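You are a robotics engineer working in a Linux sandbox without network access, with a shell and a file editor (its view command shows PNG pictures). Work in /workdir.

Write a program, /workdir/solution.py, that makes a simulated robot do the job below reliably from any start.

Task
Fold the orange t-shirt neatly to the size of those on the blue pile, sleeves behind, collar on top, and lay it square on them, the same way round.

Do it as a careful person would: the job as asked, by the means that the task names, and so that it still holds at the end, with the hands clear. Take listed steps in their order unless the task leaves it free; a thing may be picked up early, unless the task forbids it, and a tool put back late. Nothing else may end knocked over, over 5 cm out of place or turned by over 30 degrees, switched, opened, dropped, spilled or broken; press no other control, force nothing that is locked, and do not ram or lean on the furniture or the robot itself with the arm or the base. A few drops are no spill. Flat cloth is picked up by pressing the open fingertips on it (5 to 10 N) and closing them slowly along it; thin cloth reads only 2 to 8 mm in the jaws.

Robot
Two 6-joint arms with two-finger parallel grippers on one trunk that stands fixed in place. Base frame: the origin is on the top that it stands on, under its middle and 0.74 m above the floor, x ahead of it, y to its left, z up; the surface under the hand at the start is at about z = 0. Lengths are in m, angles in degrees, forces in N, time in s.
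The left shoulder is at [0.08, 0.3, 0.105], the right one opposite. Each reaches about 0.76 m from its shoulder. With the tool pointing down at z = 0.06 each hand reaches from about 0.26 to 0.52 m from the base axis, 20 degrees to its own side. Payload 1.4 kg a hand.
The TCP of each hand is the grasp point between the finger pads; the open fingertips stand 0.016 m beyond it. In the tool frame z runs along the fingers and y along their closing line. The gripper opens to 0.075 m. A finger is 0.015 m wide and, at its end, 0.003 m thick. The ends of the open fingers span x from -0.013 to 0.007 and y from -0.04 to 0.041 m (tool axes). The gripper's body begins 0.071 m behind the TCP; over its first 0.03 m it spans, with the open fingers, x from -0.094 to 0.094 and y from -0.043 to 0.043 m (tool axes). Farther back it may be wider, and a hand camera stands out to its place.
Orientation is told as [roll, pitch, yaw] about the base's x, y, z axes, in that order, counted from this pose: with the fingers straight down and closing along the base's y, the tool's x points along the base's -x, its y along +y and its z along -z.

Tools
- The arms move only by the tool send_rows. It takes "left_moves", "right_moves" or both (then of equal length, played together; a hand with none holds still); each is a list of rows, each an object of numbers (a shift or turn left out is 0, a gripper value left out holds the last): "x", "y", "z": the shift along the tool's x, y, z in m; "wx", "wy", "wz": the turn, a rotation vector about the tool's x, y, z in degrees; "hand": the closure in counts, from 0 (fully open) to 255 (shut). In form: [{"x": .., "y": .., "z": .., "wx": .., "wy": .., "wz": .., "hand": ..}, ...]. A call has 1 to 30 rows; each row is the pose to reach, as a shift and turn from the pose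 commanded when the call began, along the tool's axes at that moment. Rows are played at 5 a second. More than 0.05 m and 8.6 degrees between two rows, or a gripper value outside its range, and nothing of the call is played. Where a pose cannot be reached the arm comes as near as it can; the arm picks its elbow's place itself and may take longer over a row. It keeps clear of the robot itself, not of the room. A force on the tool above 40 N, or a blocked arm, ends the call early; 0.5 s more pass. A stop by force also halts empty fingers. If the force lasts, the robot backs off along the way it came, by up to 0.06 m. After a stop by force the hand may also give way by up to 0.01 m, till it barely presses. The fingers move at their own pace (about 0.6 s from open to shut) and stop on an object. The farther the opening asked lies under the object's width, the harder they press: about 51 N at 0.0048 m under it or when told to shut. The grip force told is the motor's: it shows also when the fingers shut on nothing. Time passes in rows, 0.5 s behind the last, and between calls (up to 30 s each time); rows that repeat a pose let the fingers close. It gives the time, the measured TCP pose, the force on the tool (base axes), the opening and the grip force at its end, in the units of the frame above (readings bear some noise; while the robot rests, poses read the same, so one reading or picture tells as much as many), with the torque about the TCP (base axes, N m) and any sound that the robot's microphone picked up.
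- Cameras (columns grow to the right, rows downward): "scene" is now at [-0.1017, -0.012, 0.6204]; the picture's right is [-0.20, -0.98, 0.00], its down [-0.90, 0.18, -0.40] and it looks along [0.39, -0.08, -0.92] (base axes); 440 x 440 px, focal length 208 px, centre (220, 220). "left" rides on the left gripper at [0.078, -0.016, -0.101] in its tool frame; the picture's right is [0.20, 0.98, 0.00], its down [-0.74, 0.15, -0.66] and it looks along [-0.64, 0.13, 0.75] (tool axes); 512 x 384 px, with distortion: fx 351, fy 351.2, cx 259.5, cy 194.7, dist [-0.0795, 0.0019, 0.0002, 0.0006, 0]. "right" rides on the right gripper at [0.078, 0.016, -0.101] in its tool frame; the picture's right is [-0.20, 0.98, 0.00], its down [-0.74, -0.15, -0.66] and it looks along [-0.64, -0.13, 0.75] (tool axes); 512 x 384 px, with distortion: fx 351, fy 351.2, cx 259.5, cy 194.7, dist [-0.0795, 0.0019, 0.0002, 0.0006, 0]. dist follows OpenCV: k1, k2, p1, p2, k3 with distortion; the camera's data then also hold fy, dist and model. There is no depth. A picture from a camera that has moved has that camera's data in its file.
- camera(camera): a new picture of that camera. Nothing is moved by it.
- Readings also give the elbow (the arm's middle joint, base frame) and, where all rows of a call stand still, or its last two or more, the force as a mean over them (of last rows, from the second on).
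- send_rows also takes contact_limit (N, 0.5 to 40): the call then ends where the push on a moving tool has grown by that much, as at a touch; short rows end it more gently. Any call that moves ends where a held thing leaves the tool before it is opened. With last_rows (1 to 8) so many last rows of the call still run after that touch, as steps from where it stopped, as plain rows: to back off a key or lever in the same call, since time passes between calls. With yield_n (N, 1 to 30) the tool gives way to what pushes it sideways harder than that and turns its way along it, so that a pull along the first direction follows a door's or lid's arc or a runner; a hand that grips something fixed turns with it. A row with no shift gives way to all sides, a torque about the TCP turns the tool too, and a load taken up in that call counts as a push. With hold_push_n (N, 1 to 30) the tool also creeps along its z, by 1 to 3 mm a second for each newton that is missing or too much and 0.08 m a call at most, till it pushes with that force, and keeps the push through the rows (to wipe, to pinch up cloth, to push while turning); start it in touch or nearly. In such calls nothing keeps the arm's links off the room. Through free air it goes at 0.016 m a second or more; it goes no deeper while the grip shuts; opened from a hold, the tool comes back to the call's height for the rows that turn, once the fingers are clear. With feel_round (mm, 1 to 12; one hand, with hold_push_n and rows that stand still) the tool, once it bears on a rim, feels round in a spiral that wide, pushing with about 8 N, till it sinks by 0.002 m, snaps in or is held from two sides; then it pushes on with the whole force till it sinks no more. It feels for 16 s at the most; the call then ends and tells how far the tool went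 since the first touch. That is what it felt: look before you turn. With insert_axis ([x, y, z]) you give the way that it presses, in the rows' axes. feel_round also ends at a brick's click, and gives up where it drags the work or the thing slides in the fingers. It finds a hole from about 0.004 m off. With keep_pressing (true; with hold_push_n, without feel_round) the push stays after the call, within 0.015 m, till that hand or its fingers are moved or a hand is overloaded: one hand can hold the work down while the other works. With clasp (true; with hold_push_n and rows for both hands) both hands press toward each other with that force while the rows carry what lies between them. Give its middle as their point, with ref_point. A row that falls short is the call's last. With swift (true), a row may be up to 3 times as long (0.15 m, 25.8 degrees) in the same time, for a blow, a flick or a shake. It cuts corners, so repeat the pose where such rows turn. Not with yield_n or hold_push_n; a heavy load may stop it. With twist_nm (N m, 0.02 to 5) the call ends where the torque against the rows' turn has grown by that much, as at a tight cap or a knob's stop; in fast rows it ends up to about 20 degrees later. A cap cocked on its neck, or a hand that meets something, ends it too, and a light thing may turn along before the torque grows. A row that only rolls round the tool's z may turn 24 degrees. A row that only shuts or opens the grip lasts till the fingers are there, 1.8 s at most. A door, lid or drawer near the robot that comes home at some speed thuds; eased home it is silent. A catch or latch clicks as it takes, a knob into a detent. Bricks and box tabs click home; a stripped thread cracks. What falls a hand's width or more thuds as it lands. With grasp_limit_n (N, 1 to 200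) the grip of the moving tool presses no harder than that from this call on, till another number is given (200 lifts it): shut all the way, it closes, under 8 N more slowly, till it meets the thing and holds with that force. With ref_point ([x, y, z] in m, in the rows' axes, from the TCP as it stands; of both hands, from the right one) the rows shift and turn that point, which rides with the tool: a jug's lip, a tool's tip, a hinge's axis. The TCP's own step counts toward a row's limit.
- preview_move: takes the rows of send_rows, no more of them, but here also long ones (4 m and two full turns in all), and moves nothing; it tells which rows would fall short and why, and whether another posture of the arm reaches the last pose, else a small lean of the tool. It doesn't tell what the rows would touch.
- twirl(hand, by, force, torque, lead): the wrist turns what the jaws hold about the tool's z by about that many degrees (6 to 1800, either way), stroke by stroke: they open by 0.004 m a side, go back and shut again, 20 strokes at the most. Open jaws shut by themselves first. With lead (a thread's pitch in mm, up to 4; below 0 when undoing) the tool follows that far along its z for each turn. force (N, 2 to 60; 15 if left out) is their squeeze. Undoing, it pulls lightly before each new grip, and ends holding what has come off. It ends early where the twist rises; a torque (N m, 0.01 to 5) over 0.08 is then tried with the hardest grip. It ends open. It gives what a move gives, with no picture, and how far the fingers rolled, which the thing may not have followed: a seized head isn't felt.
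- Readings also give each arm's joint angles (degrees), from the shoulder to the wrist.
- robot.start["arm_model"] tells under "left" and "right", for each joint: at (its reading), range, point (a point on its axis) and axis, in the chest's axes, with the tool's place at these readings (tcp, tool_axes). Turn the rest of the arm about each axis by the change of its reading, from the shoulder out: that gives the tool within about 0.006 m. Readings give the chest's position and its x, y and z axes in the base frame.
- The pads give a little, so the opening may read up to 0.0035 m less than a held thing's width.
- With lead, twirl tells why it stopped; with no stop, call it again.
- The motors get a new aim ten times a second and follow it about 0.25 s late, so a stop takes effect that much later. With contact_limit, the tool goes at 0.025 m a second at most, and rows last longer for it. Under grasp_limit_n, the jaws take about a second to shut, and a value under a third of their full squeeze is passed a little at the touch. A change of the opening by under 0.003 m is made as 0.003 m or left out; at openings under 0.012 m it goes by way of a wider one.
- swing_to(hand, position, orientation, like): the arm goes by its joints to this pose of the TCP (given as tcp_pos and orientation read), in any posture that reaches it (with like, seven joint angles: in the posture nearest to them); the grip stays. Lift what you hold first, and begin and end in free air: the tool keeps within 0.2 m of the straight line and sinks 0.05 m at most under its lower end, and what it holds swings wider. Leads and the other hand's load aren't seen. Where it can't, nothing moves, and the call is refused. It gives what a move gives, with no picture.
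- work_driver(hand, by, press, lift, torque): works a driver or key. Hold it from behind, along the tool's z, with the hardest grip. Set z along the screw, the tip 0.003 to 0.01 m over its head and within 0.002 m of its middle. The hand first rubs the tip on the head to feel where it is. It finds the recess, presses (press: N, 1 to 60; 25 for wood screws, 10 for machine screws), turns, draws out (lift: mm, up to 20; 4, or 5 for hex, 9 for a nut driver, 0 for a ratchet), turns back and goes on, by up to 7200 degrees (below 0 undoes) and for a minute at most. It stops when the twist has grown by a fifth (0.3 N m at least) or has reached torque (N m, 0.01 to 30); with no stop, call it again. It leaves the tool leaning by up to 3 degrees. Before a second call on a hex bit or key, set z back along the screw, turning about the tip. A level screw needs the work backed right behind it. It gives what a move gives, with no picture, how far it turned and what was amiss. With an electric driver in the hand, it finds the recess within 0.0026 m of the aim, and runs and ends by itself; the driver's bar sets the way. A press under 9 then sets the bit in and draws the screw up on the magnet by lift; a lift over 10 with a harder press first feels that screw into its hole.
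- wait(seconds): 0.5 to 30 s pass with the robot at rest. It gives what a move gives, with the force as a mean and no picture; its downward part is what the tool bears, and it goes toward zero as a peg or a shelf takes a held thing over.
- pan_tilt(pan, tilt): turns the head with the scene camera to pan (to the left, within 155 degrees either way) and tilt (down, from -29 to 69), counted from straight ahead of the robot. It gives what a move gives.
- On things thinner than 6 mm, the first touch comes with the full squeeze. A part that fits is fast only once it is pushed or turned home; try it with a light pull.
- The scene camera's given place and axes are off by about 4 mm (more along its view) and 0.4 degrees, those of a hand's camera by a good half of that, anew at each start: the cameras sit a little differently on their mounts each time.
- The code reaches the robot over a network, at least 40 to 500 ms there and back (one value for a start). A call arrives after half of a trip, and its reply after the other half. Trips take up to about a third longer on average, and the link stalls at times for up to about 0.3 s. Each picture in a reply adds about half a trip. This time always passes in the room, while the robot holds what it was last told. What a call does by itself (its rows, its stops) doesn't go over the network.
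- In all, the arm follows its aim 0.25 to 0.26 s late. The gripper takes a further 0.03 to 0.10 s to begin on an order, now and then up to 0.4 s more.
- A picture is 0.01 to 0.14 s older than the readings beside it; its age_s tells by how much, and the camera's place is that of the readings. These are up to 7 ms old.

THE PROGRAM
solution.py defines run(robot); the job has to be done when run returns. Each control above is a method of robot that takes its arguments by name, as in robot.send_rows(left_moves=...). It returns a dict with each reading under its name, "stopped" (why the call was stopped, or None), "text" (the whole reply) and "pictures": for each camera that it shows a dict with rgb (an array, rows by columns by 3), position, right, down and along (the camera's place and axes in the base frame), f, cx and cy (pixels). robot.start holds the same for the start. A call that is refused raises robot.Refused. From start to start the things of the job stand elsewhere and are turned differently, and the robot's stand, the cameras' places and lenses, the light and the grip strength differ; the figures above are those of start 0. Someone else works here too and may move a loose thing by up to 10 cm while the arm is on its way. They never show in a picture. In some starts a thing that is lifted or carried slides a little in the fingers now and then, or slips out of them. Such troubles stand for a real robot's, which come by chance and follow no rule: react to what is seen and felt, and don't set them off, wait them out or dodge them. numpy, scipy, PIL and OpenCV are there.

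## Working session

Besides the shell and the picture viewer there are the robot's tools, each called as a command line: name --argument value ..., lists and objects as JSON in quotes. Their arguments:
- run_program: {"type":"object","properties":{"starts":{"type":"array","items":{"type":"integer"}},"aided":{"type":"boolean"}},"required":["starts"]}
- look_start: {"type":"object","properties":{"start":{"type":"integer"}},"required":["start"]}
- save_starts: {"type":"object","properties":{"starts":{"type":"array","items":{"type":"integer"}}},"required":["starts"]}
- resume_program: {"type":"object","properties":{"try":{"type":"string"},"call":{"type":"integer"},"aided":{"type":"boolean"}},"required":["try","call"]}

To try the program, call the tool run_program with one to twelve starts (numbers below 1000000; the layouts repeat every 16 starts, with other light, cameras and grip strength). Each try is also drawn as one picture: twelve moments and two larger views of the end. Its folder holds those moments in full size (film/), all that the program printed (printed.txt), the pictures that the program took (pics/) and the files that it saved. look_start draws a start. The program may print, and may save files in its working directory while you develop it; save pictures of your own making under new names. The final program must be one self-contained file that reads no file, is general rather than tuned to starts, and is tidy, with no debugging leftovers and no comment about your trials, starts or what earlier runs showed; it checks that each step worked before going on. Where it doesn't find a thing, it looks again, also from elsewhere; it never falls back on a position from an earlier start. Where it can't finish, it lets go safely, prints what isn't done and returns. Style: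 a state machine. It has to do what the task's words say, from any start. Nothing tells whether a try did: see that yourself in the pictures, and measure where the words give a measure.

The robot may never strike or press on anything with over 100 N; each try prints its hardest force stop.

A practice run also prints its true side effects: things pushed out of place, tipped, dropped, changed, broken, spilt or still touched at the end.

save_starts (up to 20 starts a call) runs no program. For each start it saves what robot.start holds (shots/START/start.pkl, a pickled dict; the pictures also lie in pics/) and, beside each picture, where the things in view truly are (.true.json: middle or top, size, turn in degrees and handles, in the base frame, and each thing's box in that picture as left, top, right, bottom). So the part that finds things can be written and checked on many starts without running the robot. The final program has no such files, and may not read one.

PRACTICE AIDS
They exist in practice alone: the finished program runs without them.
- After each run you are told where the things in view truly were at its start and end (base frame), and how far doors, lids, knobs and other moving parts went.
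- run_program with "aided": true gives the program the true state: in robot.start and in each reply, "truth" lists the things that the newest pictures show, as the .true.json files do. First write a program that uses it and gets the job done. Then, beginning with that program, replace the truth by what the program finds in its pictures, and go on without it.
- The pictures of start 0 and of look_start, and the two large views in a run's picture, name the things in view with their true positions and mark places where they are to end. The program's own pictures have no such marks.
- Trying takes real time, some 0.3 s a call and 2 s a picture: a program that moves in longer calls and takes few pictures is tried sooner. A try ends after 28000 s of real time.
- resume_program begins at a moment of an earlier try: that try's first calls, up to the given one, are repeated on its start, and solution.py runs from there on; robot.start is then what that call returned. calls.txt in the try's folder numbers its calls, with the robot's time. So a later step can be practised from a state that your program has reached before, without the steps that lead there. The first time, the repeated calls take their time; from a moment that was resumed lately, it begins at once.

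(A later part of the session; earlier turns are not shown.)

```bash
cd /workdir; cat src/d_moves.py; cat src/e_tow.py
```

```text
# ---------------------------------------------------------------- handling cloth

PRESS_Z = -0.004                            # aimed at this far under the top, the fingertips press with 5 to 10 N
PRESS_LAG = (0.003, 0.022)                  # and stay above their aim by this much, and this share of their reach
HEAP_TOP = 0.025
ROLL_LIMIT = np.radians(105)
HANG_CLEAR, SWING_OUT = 0.055, 0.02         # hanging cloth clears the table by this; it is swung out beyond its place
CROSS_TRAVEL = 0.31                         # from the shoulders' foremost point to their last; it sets the packet's length
CROSS_ARC = ((CROSS_TRAVEL, 0.13), (0.2, 0.175), (0.1, 0.15), (0.03, 0.08), (0, 0.032))     # way still to go, height


def azimuth(side, xy):
    return heading(np.asarray(xy)[..., :2] - ARM_BASE[side])


def wrist_pose(side, tip, pitch, roll=0.0):
    return tip, wrist_frame(side, tip, np.array([pitch, 0.0, roll]))


PARKED = {side: wrist_pose(side, np.array([0.4, 0.31 * SIGN[side], 0.34]), np.radians(-22)) for side in SIDES}


def park(hands, sides=SIDES):
    """Takes the hands up and out of the scene camera's way."""
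    sides = [side for side in sides if side in hands.adrift or np.linalg.norm(hands.tip(side) - PARKED[side][0]) > 0.002]
    up = {side: [(at(hands.tip(side)[:2], max(hands.tip(side)[2], 0.15)), None, FULL_OPENING)] for side in sides}
    if hands.adrift & set(sides):
        hands.follow(up)
    elif sides:
        hands.follow({side: up[side] + [(*PARKED[side], None)] for side in sides}, step=0.12, swift=True)
    for side in sorted(sides, key=lambda side: -SIGN[side] * hands.tip(side)[1]):
        if side in hands.adrift or np.linalg.norm(hands.measured(side)[0] - PARKED[side][0]) > 0.025:
            hands.swing(side, *PARKED[side])


class Grip:
    """A pinch at a spot. At a border one finger stays on the spot and the other sweeps in from outside."""

    def __init__(self, spot, inward, opening=0.048, slack=90, border=True, floor=0.0):
        self.spot, self.inward, self.opening, self.slack, self.border = spot, unit(inward), opening, slack, border
        self.frame, self.floor = None, floor

    def tip(self, frame, opening, z):
        closing = frame[..., 1]
        return at(self.spot, self.floor + z) - closing * (closing[..., :2] @ self.inward)[..., None] * self.border * opening / 2

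    def pose(self, opening, z):
        return self.tip(self.frame, opening, z), self.frame, opening

    def choices(self, table, side, goal, turn):
        """The frames that can make it, with their costs; later the hand is to come to each goal, turned by its turn."""
        twist, flip, tilt = (np.radians(values.ravel()) for values in np.meshgrid(
            np.linspace(-self.slack, self.slack, 2 * int(np.ceil(self.slack / 15)) + 1), (-90, 90), np.arange(-50, 51, 5)))
        lean = turned(-at(left_of(self.inward), 0), np.radians(4) * self.border)
        frames = lean @ tool_frame(heading(self.inward) + twist + flip, tilt)
        tips = self.tip(frames, self.opening, 0.0)
        usable = table.usable(side, tips, frames) & table.usable(side, tips + [0, 0, 0.04], frames)
        fingers = balls_on_hand(tips, frames, np.array([[0, sign * (self.opening / 2 + out), -up] for sign in (-1, 1)
                                                        for out, up in ((0, 0), (0.01, table.pile_top))]))
        usable &= (table.pile.distance(fingers[..., :2]).min(-1) > 0.014) | (self.floor >= table.pile_top)
        roll = solve_arm(side, tips, frames)[0][:, 5]
        later_rolls = roll[:, None] - turn + azimuth(side, goal) - azimuth(side, self.spot)
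        excess = np.maximum(0, np.abs(later_rolls).max(-1) - ROLL_LIMIT)
        costs = 2 * tilt ** 2 + 0.3 * np.abs(tilt) + 0.6 * np.abs(twist) + 0.02 * roll ** 4 + 0.4 * excess + 0.5 * excess ** 2
        best = [k for k in costs.argsort() if usable[k]][:120]
        if not best:
            raise Trouble(f"the {side} hand cannot pinch at {self.spot.round(3)}")
        return frames[best], costs[best]


def choose_frames(hands, grips, goals, turn=0.0):
    """Gives each grip the frame that suits it, the two arms clear of each other."""
    options = {side: grips[side].choices(hands.table, side, goals[side], turn) if side in grips
               else (hands.aim[side][1][None], np.zeros(1)) for side in SIDES}
    balls = {side: arm_balls(side, grips[side].tip(frames, grips[side].opening, 0.02) if side in grips
                             else hands.tip(side)[None], frames) for side, (frames, _) in options.items()}
    room = room_between(balls["left"][:, None], balls["right"])
    costs = options["left"][1][:, None] + options["right"][1] + 60 * np.maximum(0, 0.03 - room)
    best = np.unravel_index(costs.argmin(), costs.shape)
    if room[best] < 2 * ARM_ROOM:
        raise Trouble("the hands would be in each other's way")
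    for side, k in zip(SIDES, best):
        if side in grips:
            grips[side].frame = options[side][0][k]


def pinch(hands, grips, patch):
    """Each hand looks at its spot, presses its open fingertips on it and closes them; an empty one tries again."""
    hands.follow({side: [grip.pose(grip.opening, z) for z in (0.12, 0.07)] for side, grip in grips.items()},
                 step=0.12, swift=True)
    waiting = dict(grips)
    for attempt in range(3):
        hands.follow({side: [grip.pose(grip.opening, 0.032)] for side, grip in waiting.items()})
        for side, grip in waiting.items():
            if attempt > 0:
                grip.spot = grip.spot + 0.009 * grip.inward * grip.border
            elif patch is not None:
                grip.spot = sighted(hands, side, grip.spot, patch, grip.floor + CLOTH_TOP)
        press = dict.fromkeys(waiting, PRESS_Z - 0.002 * attempt)
        hands.follow({side: [grip.pose(grip.opening, z) for z in (0.03, 0.015, 0.005, press[side], press[side])]
                      for side, grip in waiting.items()})
        hands.robot.note("touch", {s: (hands.lag(s).round(4).tolist(), hands.reading[s + "_ft_force"][2]) for s in waiting})  # DBG
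        for side, grip in waiting.items():
            wanted = np.polyval(PRESS_LAG[::-1], np.linalg.norm(grip.spot - ARM_BASE[side])) * (1 + 0.2 * attempt)
            press[side] -= np.clip(wanted + hands.lag(side)[2], -0.012, 0.008 if patch is not None else 0.0)
        steps = int(max(grip.opening for grip in waiting.values()) / 0.0095) + 1
        hands.follow({side: [grip.pose(opening, press[side]) for opening in np.linspace(grip.opening, 0, steps + 1)[1:]]
                      + [grip.pose(0, z) for z in (press[side] + 0.0015, press[side] + 0.003, max(press[side], 0) + 0.006, 0.022)]
                      for side, grip in waiting.items()})
        hands.robot.note("held", {s: hands.width(s) for s in waiting})  # DBG
        waiting = {side: grip for side, grip in grips.items() if not hands.holds(side)}
        if not waiting:
            return
    raise Trouble("the fingers keep closing on nothing")


def sighted(hands, side, spot, patch, height):
    """Where this hand has to be sent to come to the spot, as its own camera sees it."""
    picture = hands.picture(side)
    hidden = finger_pixels(picture, *hands.measured(side), hands.width(side))
    shift, fit = seen_shift(picture, hidden, is_orange, patch, height, spot)
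    hands.robot.note("shift", side, shift, "fit %.2f" % fit, "lag", hands.lag(side).round(4), "tilt %.0f" % np.degrees(np.arccos(-hands.aim[side][1][2, 2])))  # DBG
    if fit < 0.3:
        raise Trouble("the shirt is no longer where it was seen")
    return spot + shift + 0.5 * hands.lag(side)[:2]


def let_go(hands, sides, gap=0.028):
    paths = {}
    for side in sides:
        tip, fingers = hands.tip(side), hands.aim[side][1][:, 2]
        paths[side] = [(tip - back * fingers + [0, 0, up], None, opening) for back, up, opening in (
            (0, 0.002, gap), (0.008, 0.003, gap), (0.03, 0.005, gap), (0.04, 0.035, 0.06))]
    hands.follow(paths)


def fold_over(hands, inward, reach):
    """Carries each pinched edge in an arc over a line that lies reach inward of it."""
    paths = {}
    for side, radius in reach.items():
        spot, frame, radius = hands.tip(side)[:2], hands.aim[side][1], radius - 0.004
        lean = np.radians(30) if radius < 0.08 else 0.0
        paths[side] = [(at(spot + radius * (1 - np.cos(angle)) * inward, 0.012 + 0.8 * radius * np.sin(angle)),
                        turned(at(left_of(inward), 0), lean * angle / np.pi) @ frame, None)
                       for angle in np.radians(np.arange(30, 181, 30))]
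    hands.follow(paths, step=0.03)


def sight_goals(hands, grips, goals, way, patch):
    """The empty hands try the places that they are to come to later, arriving along way; returns the corrected places."""
    hands.follow({side: [(at(goals[side] - back * way, z), grip.frame, 0.02) for back, z in ((0.06, 0.13), (0.03, 0.085))]
                  for side, grip in grips.items()}, step=0.12, swift=True)
    hands.follow({side: [(at(goals[side], 0.04), grip.frame, None)] for side, grip in grips.items()})
    seen = {side: sighted(hands, side, goals[side], patch, CLOTH_TOP) for side in grips}
    hands.follow({side: [(at(goals[side], 0.1), grip.frame, None)] for side, grip in grips.items()}, step=0.12, swift=True)
    return seen


def cross_paths(starts, advance, goals):
    """The shoulders' way in the cross fold: up and forward, which draws the strip along, then back over it."""
    paths = {}
    for side, goal in goals.items():
        first, taut = starts[side] + advance, 0.005 * unit(goal - goals[other(side)])
        paths[side] = [(at(starts[side], 0.05), None, None)] + [
            (at(goal + taut + back / CROSS_TRAVEL * (first - goal), z), None, None) for back, z in CROSS_ARC]
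    return paths


def stroke(hands, side, grip, end):
    """Feels for the cloth's top with the open fingers and brushes along just above it."""
    hands.follow({side: [grip.pose(grip.opening, z) for z in (0.12, 0.05)]}, step=0.12, swift=True)
    hands.follow({side: [grip.pose(grip.opening, z) for z in (0.03, 0.015, 0.004, 0.004)]})
    level = hands.measured(side)[0][2] + 0.008
    hands.follow({side: [(at(spot, level + up), None, None)
                         for spot, up in ((grip.spot, 0.003), (grip.spot, 0), (end, 0), (end, 0.035))]}, step=0.02)


class Held:
    """Cloth in the hands. A station gives their middle, its height, the slant of their line from y, and the pitch."""

    def __init__(self, hands, sides):
        self.hands, self.sides = hands, sides
        tips = np.array([hands.tip(side)[:2] for side in sides])
        self.middle, self.span = tips.mean(0), np.linalg.norm(tips[0] - tips[-1])
        self.slant = heading(-left_of(tips[0] - tips[-1])) if len(sides) == 2 else 0.0
        self.rolls = {side: wrist_angles(side, *hands.aim[side])[2] - azimuth(side, hands.tip(side)) + self.slant
                      for side in sides}

    def paths(self, stations):
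        paths = {side: [] for side in self.sides}
        for middle, z, slant, pitch in stations:
            for side in self.sides:
                tip = at(middle + SIGN[side] * self.span / 2 * left_of(direction(slant)), z)
                roll = np.clip(self.rolls[side] + azimuth(side, tip) - slant, -ROLL_LIMIT, ROLL_LIMIT)
                paths[side].append((*wrist_pose(side, tip, np.radians(pitch), roll), None))
        return paths

    def go(self, stations, step=0.045, swift=False):
        self.hands.follow(self.paths(stations), step, swift)

    def whole(self):
        return all(self.hands.holds(side) for side in self.sides)

    def measured_span(self):
        return np.linalg.norm(self.hands.measured("left")[0] - self.hands.measured("right")[0])

    def pull_taut(self, station, step):
        """Widens the span till the arms lag behind it."""
        while len(self.sides) == 2 and self.whole() and self.span < 0.55:
            self.hands.robot.note("span %.3f lag %.4f" % (self.span, self.span - self.measured_span()))  # DBG
            if self.span - self.measured_span() > 0.011:
                self.span = self.measured_span() + 0.001
                return
            self.span += step
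            self.go([station])

    def hang(self, lay, depth, step):
        """Lifts the cloth free of the table and pulls it taut."""
        middle = np.array([0.4, np.clip(lay.middle[1], -0.08, 0.08)])
        station = (middle, depth + HANG_CLEAR, 0.5 * lay.slant, -25)
        self.go([(self.middle, 0.12, self.slant, -80),
                 ((self.middle + middle) / 2, 0.75 * depth, (self.slant + station[2]) / 2, -45), station], 0.07, swift=True)
        self.pull_taut(station, step)

    def lay_down(self, lay, depth):
        """Shakes the cloth out, swings its lower end outward and draws it flat toward the robot."""
        top, start = depth + HANG_CLEAR, max(depth - 0.145, 0.2)
        for short in (0, 0.02, 0.04, 0.07, 0.1):
            far = depth + SWING_OUT - short
            strokes = [(start, top - drop, -25) for drop in (0, 0.09, 0, 0.09, 0, 0, 0)]
            strokes += [(out, top, -25) for out in np.linspace(start, far, 4)[1:]]
            strokes += [(min(z + 0.003, far - 0.75 * (top - z)), z, np.interp(z, (0.08, top), (-80, -25)))
                        for z in np.linspace(top, 0.09, round(top / 0.06))[1:]]
            strokes += [(0.055, 0.055, -83), (0.027, 0.03, -87), (0.01, 0.017, -91), (0.0, 0.006, -95)]
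            try:
                rows = self.hands.plan(self.paths([(lay.middle + out * direction(lay.slant), z, lay.slant, pitch)
                                                   for out, z, pitch in strokes]), 0.1, swift=True)
            except Trouble as trouble:
                self.hands.robot.note("lay shortened", short, trouble)  # DBG
                self.span -= short / 4
                continue
            self.hands.robot.note("lay", lay.middle.round(3), np.degrees(lay.slant).round(), "depth %.3f" % depth, len(strokes), len(rows[self.sides[0]]))  # DBG
            return self.hands.play(rows, swift=True)
        raise Trouble("the cloth cannot be laid where there is room for it")


# ---------------------------------------------------------------- towing the folded shirt onto the pile

TOW_BITE = 0.04                             # from the closed end to the hand
TOW_BAR = 0.13                              # from the hand back to the tail point, which follows like a trailer's axle
TOW_SHORT = 0.025                           # the tail is first brought to this far before its place
UPRIGHT = [0, 0, 1]


def tail_of(packet):
    return packet.point(packet.length / 2 - TOW_BITE - TOW_BAR, 0)


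def tow_ways(table, side, packet, goal):
    """The best few ways to the goal, each as cost, tail points and headings: a swing, a curve, and another swing."""
    lead, trail, first, last = (values.reshape(-1, 1) for values in np.meshgrid(
        np.linspace(0.03, 0.31, 5), np.linspace(0.03, 0.31, 5),
        np.radians(np.arange(-120, 121, 30)), np.radians(np.arange(-100, 101, 10)), indexing="ij"))
    out, into, t = heading(packet.axis) + first, heading(goal.axis) + last, np.linspace(0, 1, 21)[:, None]
    start, end = tail_of(packet), tail_of(goal)
    knots = [start, start + lead[..., None] * direction(out), end - trail[..., None] * direction(into), end]
    tails = (1 - t) ** 3 * knots[0] + 3 * t * (1 - t) ** 2 * knots[1] + 3 * t ** 2 * (1 - t) * knots[2] + t ** 3 * knots[3]
    ways = heading((1 - t) ** 2 * (knots[1] - knots[0]) + 2 * t * (1 - t) * (knots[2] - knots[1]) + t ** 2 * (knots[3] - knots[2]))
    swing = np.linspace(0, 1, 6)[1:]
    angles = np.unwrap(np.concatenate([out - first * swing[::-1], ways, into - last * swing], 1))
    tails, turns = np.pad(tails, ((0, 0), (5, 5), (0, 0)), mode="edge"), np.abs(np.diff(angles))
    ahead = direction(angles)
    hand = tails + TOW_BAR * ahead
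    reach = np.linalg.norm(hand - ARM_BASE[side], axis=-1)
    strain = 20 * np.maximum(0, 0.17 - reach) + 10 * np.maximum(0, reach - 0.47) + 20 * np.maximum(0, 0.14 - hand[..., 0])
    costs = strain.max(1) + strain.mean(1) + 0.25 * turns.sum(1) + (turns[:, 5:-5] ** 2).sum(1)
    costs += 0.3 * last[:, 0] ** 2 + 0.1 * first[:, 0] ** 2
    for sign in (-1, 1):
        edge = (tails + sign * packet.width / 2 * left_of(ahead))[..., None, :]
        edge = edge + np.linspace(TOW_BAR + TOW_BITE / 2, -0.05, 4)[:, None] * ahead[..., None, :]
        gaps = table.pile.distance(edge)
        inside = np.minimum.reduce([table.far - edge[..., 0], table.edge["left"] - edge[..., 1], table.edge["right"] + edge[..., 1]])
        costs += 20 * np.maximum(0, 0.01 - np.min([foot.distance(edge) for foot in ROBOT_FEET], 0)).max((1, 2))
        costs += 10 * (np.maximum(0, -inside) * (gaps > 0.03))[..., 1:].max((1, 2))
        leading = np.minimum(np.minimum.accumulate(gaps[..., 0], 1), 0.01)      # the raised end has to meet the pile first
        costs += 20 * np.maximum(0, leading - np.maximum(gaps[..., 1:].min(-1), -0.01)).max(1)
    best = [group[costs[group].argmin()] for group in np.arange(len(costs)).reshape(-1, 21).T]
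    return sorted(((costs[k], tails[k], angles[k]) for k in best), key=lambda way: way[0])[:4]


class Tow:
    """One hand that holds the packet's closed end raised, so that the rest of it trails flat behind."""

    def __init__(self, hands, side, grip, angle):
        self.hands, self.side, self.grip, self.first, self.angle = hands, side, grip, angle, angle
        self.top = hands.table.pile_top

    def path(self, spots, heights, angles):
        return [(at(spot, z), turned(UPRIGHT, angle - self.first) @ self.grip.frame, None)
                for spot, z, angle in zip(spots, heights, angles)]

    def along(self, tails, angles):
        """The hand's path for these poses: low over the table, high where the pile is near."""
        spots = tails + TOW_BAR * direction(angles)
        front = [spots + TOW_BITE * direction(angles) + aside * left_of(direction(angles)) for aside in (-0.1, 0, 0.1)]
        gaps = np.minimum.accumulate(self.hands.table.pile.distance(np.array(front)).min(0))
        return self.path(spots, np.interp(gaps, (-0.07, -0.02, 0.04, 0.1), self.top + np.array([0.048, 0.058, 0.058, 0])), angles)

    def draw(self, tails, angles):
        self.hands.follow({self.side: self.along(tails, angles)}, step=0.03)
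        self.angle = angles[-1]
        if not self.hands.holds(self.side):
            raise Trouble("the shirt slipped out of the fingers")

    def expected(self, packet):
        """Where the packet should be, going by the hand."""
        axis = direction(self.angle)
        return packet.moved(self.hands.tip(self.side)[:2] - (packet.length / 2 - TOW_BITE) * axis, axis)

    def steer(self, tail, goal, short):
        """Swings round the tail point, draws it onto the goal's middle line, and swings into that line."""
        hand, final = self.hands.tip(self.side)[:2], nearest_turn(heading(goal.axis), self.angle)
        forward, aside = goal.own(tail_of(goal)) - goal.own(tail)
        now = nearest_turn(heading(hand - tail), self.angle)
        for share in (1, 0.6, 0):
            ahead = max(forward - short, 0.25 * abs(aside))
            way, shift = final + np.arctan2(share * aside, ahead + 1e-6), ahead * goal.axis + share * aside * left_of(goal.axis)
            tails = hand - TOW_BAR * direction(now) + np.repeat([0, 1], (3, 5))[:, None] * shift
            angles = np.r_[np.linspace(now, way, 4)[1:], np.linspace(way, final, 5)]
            try:
                self.hands.plan({self.side: self.along(tails, angles)})
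            except Trouble:
                continue
            return self.draw(tails, angles)
        raise Trouble("the shirt cannot be swung into line with the pile")

    def lower(self, shift, z):
        self.hands.follow({self.side: self.path([self.hands.tip(self.side)[:2] + shift], [self.top + z], [self.angle])}, step=0.02)

    def let_go(self):
        """Opens the fingers and sweeps them over the closed end, as far as there is room, to lay it flat."""
        spot = self.hands.tip(self.side)[:2]
        sweep = ((0, 0.014, 0.03), (0, 0.016, 0.04), (0, 0.02, 0.04), (0.03, 0.02, 0.04), (0.06, 0.018, 0.04), (0.07, 0.07, 0.04))
        for share in (1, 0.6, 0.3, 0):
            try:
                rows = self.hands.plan({self.side: [(at(spot + share * ahead * direction(self.angle), self.top + z), None, opening)
                                                    for ahead, z, opening in sweep]}, step=0.02)
            except Trouble:
                continue
            return self.hands.play(rows)
        raise Trouble("there is no room to let go")
```

```bash
cd /workdir; cat src/e_plan.py; cat src/f_job.py
```

```text
# ---------------------------------------------------------------- where to take the shirt and where to lay it

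BARRED = 20.0
SHOULDER_HOLD, HEM_HOLD, SLEEVE_HOLD = np.array([[0.12, 0.06], [0.14, 0.405], [0.223, 0.112]])
HANDLES = np.array([SHOULDER_HOLD, SHOULDER_HOLD * [-1, 1], HEM_HOLD * [-1, 1], HEM_HOLD, SLEEVE_HOLD, SLEEVE_HOLD * [-1, 1]])
TOP_HOLDS, HEM_HOLDS, SIDE_HOLDS = [(0, 1), (1, 0), (4, 5), (5, 4)], [(2, 3), (3, 2)], [(0, 3), (3, 0), (1, 2), (2, 1)]
HOLDS = TOP_HOLDS + HEM_HOLDS + SIDE_HOLDS                              # the left hand's handle, then the right one's
FOLD_HOLD = np.array([[0.106, 0.05], HEM_HOLD])                         # the shoulder on the first fold's line, and the hem
SLEEVE_END, HEM_CORNER = np.array([0.245, 0.113]), np.array([0.16, 0.413])
STRIP_SHOULDER = np.array([0.068, 0.045])
ADVANCES = np.arange(-0.02, 0.23, 0.03)                                 # how far the shoulders may be drawn forward
SHIRT_SPOTS = np.vstack([SHIRT_RIM[::4], SHIRT_MIDDLE + 0.55 * (SHIRT_RIM[::8] - SHIRT_MIDDLE)])
ROBOT_FEET = [Oblong((0.06, y), (0, 1), 0.21, 0.1) for y in (0.3, -0.3)] + [Oblong((0.01, 0), (0, 1), 0.1, 0.1)]


class Lay:
    """Where the hands end when they lay cloth down; it then lies beyond them, toward slant. May hold arrays."""

    def __init__(self, middle, slant):
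        self.middle, self.slant = middle, slant

    def __getitem__(self, index):
        return Lay(self.middle[index], self.slant[index])

    def place(self, spots):
        """From (to the left along the hands' line, out from it) to the table."""
        out = direction(self.slant)[..., None, :]
        return self.middle[..., None, :] + spots[:, :1] * left_of(out) + spots[:, 1:] * out

    def ends(self, span):
        return dict(zip(SIDES, self.place(np.array([[span / 2, 0], [-span / 2, 0]]))))

    def way(self, hold, uv):
        """Where a direction on the shirt will point when it is laid down from this hold."""
        return unit(np.subtract(*self.place(as_held(hold, np.array([uv, [0, 0]]))[0])))


def as_held(hold, uv):
    """Points of the shirt in a lay's terms when it is held at these two points; and whether it then lies face up."""
    middle, line = hold.mean(0), unit(hold[0] - hold[1])
    sense = np.sign(left_of(line) @ (SHIRT_MIDDLE - middle))
    return (uv - middle) @ np.c_[line, sense * left_of(line)], sense > 0


def hanging_depth(hold):
    return as_held(hold, SHIRT_OUTLINE)[0][:, 1].max()


def loose_depth(span):
    """How far down cloth may hang that is held at two unknown points this far apart."""
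    return np.clip(0.59 - 0.55 * span, 0.32, 0.43)


class Planner:
    """Knows what each place on the table costs, and the cheapest way from any hold on the shirt to its first fold."""

    def __init__(self, table):
        self.table, self.pile = table, table.pile
        x, y = np.moveaxis(MAP_XY, -1, 0)
        self.inside = np.minimum.reduce([table.far - x, table.edge["left"] - y, table.edge["right"] + y])
        self.clear = np.minimum.reduce([thing.distance(MAP_XY) for thing in ROBOT_FEET + [table.pile]])
        self.reach = {side: self._reach(side) for side in SIDES}
        awkward = BARRED * ((self.inside < 0.02) | (self.clear < 0.03)) + 10 * np.maximum(0, 0.06 - self.clear)
        self.pinching = {side: self.reach[side] + awkward for side in SIDES}
        self.lying = 25 * np.clip(1 - self.clear / 0.025, 0, 1) + 4 * np.clip(-self.inside / 0.05 + 0.2, 0, 3)
        x, y, slant = np.meshgrid(np.arange(0.12, 0.42, 0.015), np.arange(-0.3, 0.31, 0.015),
                                  np.radians(np.arange(-70, 71, 7)))
        self.lays = Lay(np.c_[x.ravel(), y.ravel()], slant.ravel())
        self.collar_hand = "left" if table.pile.centre[1] > 0 else "right"
        self.first_side = SIGN[self.collar_hand]
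        self.fold_hold = self.by_hand(FOLD_HOLD * [self.first_side, 1])
        self.fold_lay, self.usual_lay = self._fold_lay(), self.loose_lay(0.34)[0]
        self.to_go, self.best_lay = self._routes()

    def by_hand(self, shoulder_and_hem):
        """The two in the order left hand, right hand."""
        return shoulder_and_hem[::self.first_side]

    def _reach(self, side):
        """How far the tool has to lean to get down at each place, squared."""
        stride = 10
        angles = np.radians(np.stack(np.meshgrid((0, -90, 90), np.arange(-130, -39, 9), (-25, 0, 25),
                                                 indexing="ij"), -1)[..., [1, 2, 0]].reshape(3, -1, 3))
        spots = at(MAP_XY[stride // 2::stride, stride // 2::stride], 0.0)
        near = np.linalg.norm(spots[..., :2] - ARM_BASE[side], axis=-1) < 0.7
        tips, angles = np.broadcast_arrays(spots[near][:, None, None], angles)
        frames = wrist_frame(side, tips, angles)
        lean = np.where(self.table.usable(side, tips, frames), np.arccos(-frames[..., 2, 2].clip(-1, 1)), 9).min(-1)
        costs = np.full(near.shape, BARRED)
        costs[near] = np.minimum(BARRED, 0.8 * (lean[:, 0] ** 2 + lean[:, 1:].min(-1) ** 2))
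        costs += 10 * np.maximum(0, np.linalg.norm(spots[..., :2] - ARM_BASE[side], axis=-1) - 0.5)
        return cv2.resize(costs, MAP_SHAPE[::-1])

    def pair_cost(self, left, right):
        slant = heading(-left_of(left - right))
        return (sample(self.pinching["left"], left) + sample(self.pinching["right"], right)
                + 0.2 * slant ** 2 + BARRED * (np.abs(slant) > np.radians(100)))

    def lay_costs(self, span, depth, spots):
        """For each lay: the hands' reach at both ends of their way, and the room that the cloth finds."""
        costs = sample(self.lying, self.lays.place(spots)).mean(-1) + 0.15 * self.lays.slant ** 2
        for side, sign in SIGN.items():
            end, top = np.moveaxis(self.lays.place(np.array([[sign * span / 2, 0], [sign * span / 2, depth + SWING_OUT]])), 1, 0)
            stretch = np.hypot(np.linalg.norm(top - ARM_BASE[side], axis=-1) - SHOULDER[0], depth + HANG_CLEAR - SHOULDER[1])
            costs += 0.7 * sample(self.pinching[side], end) + 30 * np.maximum(0, stretch - 0.715)
            costs += 60 * np.maximum(0, sign * top[:, 1] + 0.07 - self.table.room[side])
            costs += 30 * np.maximum(0, 0.27 - np.linalg.norm(top - ARM_BASE[side], axis=-1))
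        return costs

    def _hold_costs(self, hold):
        spots = as_held(hold, SHIRT_SPOTS)[0]
        spots[:, 1] = np.abs(spots[:, 1])
        return self.lay_costs(np.linalg.norm(hold[0] - hold[1]), hanging_depth(hold), spots)

    def _placed(self, hold, uv):
        return np.moveaxis(self.lays.place(as_held(hold, uv)[0]), 1, 0)

    def loose_lay(self, span):
        """The lay for cloth of unknown shape, with its far corners on the table and in reach, and the span for it."""
        options = []
        for used in np.linspace(span, min(span, 0.34), 5):
            spots = np.array([[along * min(used, 0.55 - 0.7 * out), out] for along in np.linspace(-0.54, 0.54, 7) for out in (0, 0.1, 0.2, 0.3)])
            far = self.lays.place(spots[3::4])
            costs = np.minimum(*(sample(self.reach[side], far) for side in SIDES)).clip(0, 2).mean(-1)
            costs += self.lay_costs(used, loose_depth(span), spots) + 12 * (span - used)
            options.append((costs.min(), self.lays[costs.argmin()], used))
        return min(options, key=lambda option: option[0])[1:]

    def _fold_lay(self):
        """The first fold's lay leaves the other side in reach, and the shoulders in reach of both hands."""
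        hold, second = self.fold_hold, np.array([SLEEVE_END, HEM_CORNER]) * [-self.first_side, 1]
        costs = self._hold_costs(hold)
        for side, spot in zip(SIDES, self._placed(hold, self.by_hand(second))):
            costs += sample(self.reach[side], spot) + 15 * np.maximum(0, 0.025 - sample(self.inside, spot))
            costs += 30 * np.maximum(0, 0.04 - sample(self.clear, spot))
        shoulders = self._placed(hold, np.array([STRIP_SHOULDER, STRIP_SHOULDER * [-1, 1]]))
        axis = unit(np.subtract(*self._placed(hold, np.array([[0, 0], [0, 1]]))))
        costs += np.min([self.crossing_costs(pair, axis) for pair in (shoulders, shoulders[::-1])], (0, 1))
        return self.lays[costs.argmin()]

    def crossing_costs(self, shoulders, axis):
        """For each advance: the cost of the cross fold with the left and the right hand at these shoulders."""
        costs = []
        for advance in ADVANCES:
            goals = shoulders + (advance - CROSS_TRAVEL) * axis
            corners = np.concatenate([goals - 0.04 * axis, goals + 0.18 * axis])
            costs.append(self.pair_cost(*shoulders) + 2 * advance
                         + sum(sample(self.reach[side], goal) for side, goal in zip(SIDES, goals))
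                         + 40 * np.maximum(0, 0.1 - self.pile.distance(corners).min(0))
                         + 40 * np.maximum(0, 0.05 - np.minimum(sample(self.clear, corners), sample(self.inside, corners)).min(0)))
        return np.array(costs)

    def _routes(self):
        """For each hold: the cost of getting from it to the first fold, and the lay that leads there."""
        own, onward, folding = [], [], []
        for hold in HOLDS:
            points = HANDLES[list(hold)]
            own.append(1 + self._hold_costs(points))
            handles = self._placed(points, HANDLES)
            onward.append([self.pair_cost(handles[left], handles[right]) + BARRED * (hold in TOP_HOLDS and (left, right) not in HEM_HOLDS)
                           for left, right in HOLDS])
            ready = as_held(points, points)[1] and hold not in TOP_HOLDS and (self.first_side < 0) not in hold
            folding.append(2 * self.pair_cost(*self._placed(points, self.fold_hold)) + (0 if ready else np.inf))
        to_go = np.full(len(HOLDS), np.inf)
        for _ in range(4):
            totals = np.array(own) + np.minimum(folding, (np.array(onward) + to_go[:, None]).min(1))
            to_go = totals.min(1)
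        return to_go, self.lays[totals.argmin(1)]


# ---------------------------------------------------------------- the job

STRIP_WIDTH = 0.185
CORNER_BITE = 0.028
HEAP_AREA = 0.042
MOST_LAYS, MOST_TROUBLES = 14, 8


class Take:
    """A way to take the shirt up: the state that does it, the grips, and where the shirt is then laid."""

    def __init__(self, state, grips, lay, hold=None, trusts=None):
        self.state, self.grips, self.lay, self.hold, self.trusts = state, grips, lay, hold, trusts

    def feasible(self, hands):
        spots = [grip.spot for grip in self.grips.values()]
        line = spots[0] - spots[-1]
        turn = self.lay.slant - heading(-left_of(line)) if line.any() else 0.0
        try:
            choose_frames(hands, self.grips, self.lay.ends(np.linalg.norm(line)), turn)
        except Trouble:
            return False
        return True

    def repeats(self, missed):
        spots = [grip.spot for grip in self.grips.values()]
        return any(len(old) == len(spots) and np.abs(np.subtract(old, spots)).max() < 0.02 for old in missed)


class Job:
    """The state machine: each state is a method that does one step and returns the next state."""

    def __init__(self, robot):
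        self.robot, self.table = robot, Table()
        self.hands = Hands(robot, self.table)
        self.planner = self.picture = self.shirt = self.take = None
        self.expected = None                # the way from collar to hem, where the last lay tells it
        self.missed = []                    # spots at which the cloth, as it lies now, could not be pinched
        self.ends = []                      # where the hands last let go, and how surely each held a corner
        self.holds_used = []
        self.lays = 0

    def look(self):
        """A top view with the hands out of the way; notices when the pile has been moved."""
        park(self.hands)
        self.picture = picture = self.hands.picture("scene")
        if self.planner is None:
            measure_table(self.table, picture)
        pile = find_pile(picture, self.table.pile_top)
        if pile is not None and (self.planner is None or pile.length * pile.width > 0.036
                                 and np.linalg.norm(pile.centre - self.table.pile.centre) > 0.02):
            self.table.pile = pile
            self.planner = Planner(self.table)
            self.robot.note("pile", pile.centre.round(3), np.degrees(heading(pile.axis)).round(), pile.length, pile.width, self.table.far, self.table.edge, self.table.room)  # DBG
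        return top_view(picture, CLOTH_TOP)

    def survey(self):
        self.robot.pan_tilt(pan=0, tilt=55)
        return self.assess

    def assess(self):
        """Chooses the best thing to do with the shirt as it lies, of those that the arms can do."""
        view = self.look()
        self.shirt = shirt = Shirt(view, self.expected)
        if shirt.score < 0.55 and self.expected is not None:
            self.shirt, self.expected = shirt, _ = Shirt(view), None
        corners = corners_of(shirt.patch)
        self.robot.note("FIT %.2f up %d exp %d" % (shirt.score, shirt.face_up, self.expected is not None), [float(round(shirt.shows(uv, 0.05), 2)) for uv in HANDLES], "hem %.2f" % shirt.shows([0, SHIRT_LENGTH], 0.15))  # DBG
        self.lays += 1
        if self.lays > MOST_LAYS: return None
        for self.take in itertools.chain(self.takes_to_fold(), self.takes_to_turn(corners), self.takes_to_spread(view)):
            if self.take.feasible(self.hands) and not self.take.repeats(self.missed):
                save_top(self.robot, view, "%s%s_%.2f%s" % (self.take.state.__name__[:4], "" if self.take.hold is None else "%d%d" % HOLDS[self.take.hold], shirt.score, "U" if shirt.face_up else "D"), [g.spot for g in self.take.grips.values()], [shirt.point(SHIRT_OUTLINE)] if shirt.score > 0.55 else [])  # DBG
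                return self.take.state
        raise Trouble("no hand can get at the shirt")

    def takes_to_fold(self):
        shirt, hold = self.shirt, self.planner.fold_hold
        if (shirt.face_up and shirt.score > 0.8 and min(shirt.shows(uv, 0.06) for uv in hold) > 0.75
                and self.planner.pair_cost(*shirt.point(hold)) < 3):
            grips = [Grip(spot, shirt.across, opening=0.04, slack=15, border=False) for spot in shirt.point(hold)]
            yield Take(self.fold_first_side, dict(zip(SIDES, grips)), self.planner.fold_lay)

    def takes_to_turn(self, corners):
        """Two of the shoulders, sleeves and hem corners, those first that lead to the first fold soonest."""
        shirt, handles = self.shirt, {}
        for k, uv in enumerate(HANDLES if shirt.score > (0.66 if self.expected is None else 0.55) else []):
            spot = shirt.point(uv)
            tip, inward, _ = min(corners, key=lambda corner: np.linalg.norm(corner[0] + CORNER_BITE * corner[1] - spot))
            astray = np.linalg.norm(tip + CORNER_BITE * inward - spot)
            if k < 2 and shirt.shows(uv, 0.045) > 0.8:
                handles[k] = Grip(spot, shirt.down)
            elif k >= 4 and astray < 0.06 or k in (2, 3) and astray < 0.04 and shirt.shows([0, SHIRT_LENGTH], 0.15) > 0.5:
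                handles[k] = Grip(tip + CORNER_BITE * inward, inward)
        costs = {k: self.planner.to_go[k] + 0.7 * self.holds_used.count(k) + self.planner.pair_cost(handles[left].spot, handles[right].spot)
                 for k, (left, right) in enumerate(HOLDS) if left in handles and right in handles}
        self.robot.note("holds", {HOLDS[k]: float(c.round(1)) for k, c in costs.items()})  # DBG
        for k in sorted(costs, key=costs.get):
            if costs[k] < BARRED:
                yield Take(self.turn_over, {side: handles[end] for side, end in zip(SIDES, HOLDS[k])}, self.planner.best_lay[k], hold=k)

    def takes_to_spread(self, view):
        """Two points far apart that are likely corners of the shirt, or else one that a hand can get."""
        heaped = self.shirt.patch.sum() * CELL ** 2 < HEAP_AREA
        tips, inwards, sharpness = map(np.array, zip(*corners_of(orange_patch(top_view(self.picture, HEAP_TOP)) if heaped else self.shirt.patch)))
        grips = [Grip(tip + 0.035 * inward, inward, 0.065, floor=0.008) if heaped else Grip(tip + CORNER_BITE * inward, inward)
                 for tip, inward in zip(tips, inwards)]
        hung = distance_to_segment(tips, self.ends[0][0], self.ends[-1][0] + 1e-6) if self.ends else np.ones(len(tips))
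        trusts, fresh = 0.3 * sharpness + 0.7 * hung / hung.max(), np.ones(len(tips), bool)
        for end, trust in self.ends:
            held = np.linalg.norm(tips - end, axis=1) < 0.06
            trusts[held], fresh[held] = trust * (0.8 + 0.2 * sharpness[held]), False
        merits = {}
        for i, j in itertools.permutations(range(len(grips)), 2):
            span = np.linalg.norm(grips[i].spot - grips[j].spot)
            if span > 0.12 and (fresh[i] or fresh[j]):
                merits[("left", i), ("right", j)] = (trusts[i] + trusts[j] + min(span, 0.45)
                                                     - 0.5 * self.planner.pair_cost(grips[i].spot, grips[j].spot))
        for side, k in itertools.product(SIDES, range(len(grips))):
            merits[(side, k),] = trusts[k] - 2 - 0.3 * sample(self.planner.pinching[side], grips[k].spot)
        self.robot.note("corners", [(g.spot.round(2).tolist(), float(round(t, 2))) for g, t in zip(grips, trusts)], max(merits, key=merits.get))  # DBG
        for picks in sorted(merits, key=merits.get, reverse=True):
            yield Take(self.spread, {side: grips[k] for side, k in picks}, self.planner.usual_lay, trusts=[trusts[k] for _, k in picks])

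    def pick_up(self):
        self.missed.append([grip.spot for grip in self.take.grips.values()])
        pinch(self.hands, self.take.grips, self.shirt.patch if self.shirt.patch.sum() * CELL ** 2 >= HEAP_AREA else None)
        self.ends, self.missed, self.expected = [], [], None
        return Held(self.hands, tuple(self.take.grips))

    def spread(self):
        """Hangs the cloth up by two of its corners and lays it out."""
        held = self.pick_up()
        held.hang(self.take.lay, 0.43, 0.04)
        wide, depth = held.span > 0.455, loose_depth(held.span)
        lay, held.span = self.planner.loose_lay(held.span)
        held.lay_down(lay, depth)
        self.ends = [(lay.ends(held.span)[side], trust * (0.95 if wide else 0.55)) for side, trust in zip(held.sides, self.take.trusts)]
        return self.assess

    def turn_over(self):
        """Hangs the shirt up by shoulders or hem corners and lays it down flat."""
        lay, hold = self.take.lay, HANDLES[list(HOLDS[self.take.hold])]
        depth = hanging_depth(hold)
        self.holds_used.append(self.take.hold)
        held = self.pick_up()
        held.hang(lay, depth, 0.015)
        held.lay_down(lay, depth)
        self.ends = [(end, 0.6) for end in lay.ends(held.span).values()]
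        self.expected = unit(np.subtract(*lay.place(as_held(hold, np.array([[0, 1], [0, 0]]))[0])))
        return self.assess

    def fold_first_side(self):
        """Hangs the shirt up by the first fold's line and lays it face down, that side on its back."""
        depth = hanging_depth(self.planner.fold_hold)
        held = self.pick_up()
        held.hang(self.take.lay, depth, 0.008)
        held.lay_down(self.take.lay, depth)
        return self.fold_second_side

    def fold_second_side(self):
        """Takes the far sleeve and hem corner and turns that side over."""
        view, planner = self.look(), self.planner
        shirt = Shirt(view, -planner.first_side * left_of(direction(planner.fold_lay.slant)), face_up=False)
        u, v = (shirt.own(outline_of(shirt.patch)) * [planner.first_side, 1]).T
        on_edge = (u > 0.04) & (v > 0.06) & (v < 0.39)
        slope, offset = np.polyfit(v[on_edge], u[on_edge], 1)
        edge = offset + slope * np.array([0.05, 0.41])
        line = shirt.point(np.c_[planner.first_side * (edge - edge.mean() - STRIP_WIDTH / 2), [0.05, 0.41]])
        inward = planner.first_side * shirt.across
        line += 0.5 * (edge.mean() - STRIP_WIDTH / 2) * inward
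        sleeve, hem = np.argmax(-u - (v > 0.22)), np.argmax(v - u)
        spots = shirt.point(np.array([[u[sleeve] + 0.028, v[sleeve]], [u[hem] + 0.02, v[hem] - 0.014]]) * [planner.first_side, 1])
        self.robot.note("FOLD1 fit %.2f" % shirt.score, "edge", edge.round(3), "dev %.3f" % np.abs(u - offset - slope * v)[on_edge].max(), "sleeve", u[sleeve], v[sleeve], "hem", u[hem], v[hem])  # DBG
        save_top(self.robot, view, "second_%.2f" % shirt.score, spots, [shirt.point(SHIRT_OUTLINE), line])  # DBG
        if np.abs(edge - STRIP_WIDTH / 2).max() > 0.03 or u[hem] > -0.13 or v[hem] < 0.39:
            return self.assess
        grips = {side: Grip(spot, inward, opening=0.04, slack=25) for side, spot in zip(SIDES, planner.by_hand(spots))}
        reach = {side: distance_to_segment(grip.spot, *(line + [[-1], [1]] * (line[1] - line[0])))[0] for side, grip in grips.items()}
        choose_frames(self.hands, grips, {side: grip.spot + 2 * reach[side] * inward for side, grip in grips.items()})
        pinch(self.hands, grips, shirt.patch)
        fold_over(self.hands, inward, reach)
        return self.inspect_strip

    def inspect_strip(self):
        view = self.look()
        patch = orange_patch(view)
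        strip = enclosing_oblong(MAP_XY[patch][::3], self.planner.first_side * left_of(direction(self.planner.fold_lay.slant)))
        self.robot.note("STRIP", strip.centre.round(3), np.degrees(heading(strip.axis)).round(), "%.3f x %.3f fill %.2f" % (strip.length, strip.width, patch.sum() * CELL ** 2 / strip.length / strip.width))  # DBG
        save_top(self.robot, view, "strip", [], [[strip.point(a * strip.length / 2, b * strip.width / 2) for a, b in ((1, 1), (1, -1), (-1, -1), (-1, 1), (1, 1))]])  # DBG
        return None

    def recover(self):
        """Lays down what the hands hold and opens them."""
        hands = self.hands
        holding = tuple(side for side in SIDES if hands.holds(side))
        height = max((hands.tip(side)[2] for side in holding), default=0)
        try:
            if height > 0.15:
                park(hands, [side for side in SIDES if side not in holding])
                held = Held(hands, holding)
                lay, held.span = self.planner.loose_lay(held.span)
                held.lay_down(lay, np.clip(height - HANG_CLEAR, 0.3, 0.42))
        finally:
            hands.follow({side: [(hands.tip(side) + [0, 0, 0.003], None, FULL_OPENING)] * 3 for side in SIDES})
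        return self.assess


def run(robot):
    robot = Spy(robot)  # DBG
    job = Job(robot)
    state, troubles = job.survey, 0
    while state is not None and troubles < MOST_TROUBLES:
        robot.note("STATE", state.__name__)  # DBG
        if robot.clock > TIME_CAP: break  # DBG
        try:
            state = state()
        except (Trouble, robot.r.Refused) as trouble:
            robot.note("TROUBLE", trouble)  # DBG
            print(f"{state.__name__}: {trouble}")
            state, troubles = job.recover, troubles + 1
        except Exception:  # DBG
            robot.note("EXC", traceback.format_exc()); print("EXC"); break  # DBG
```

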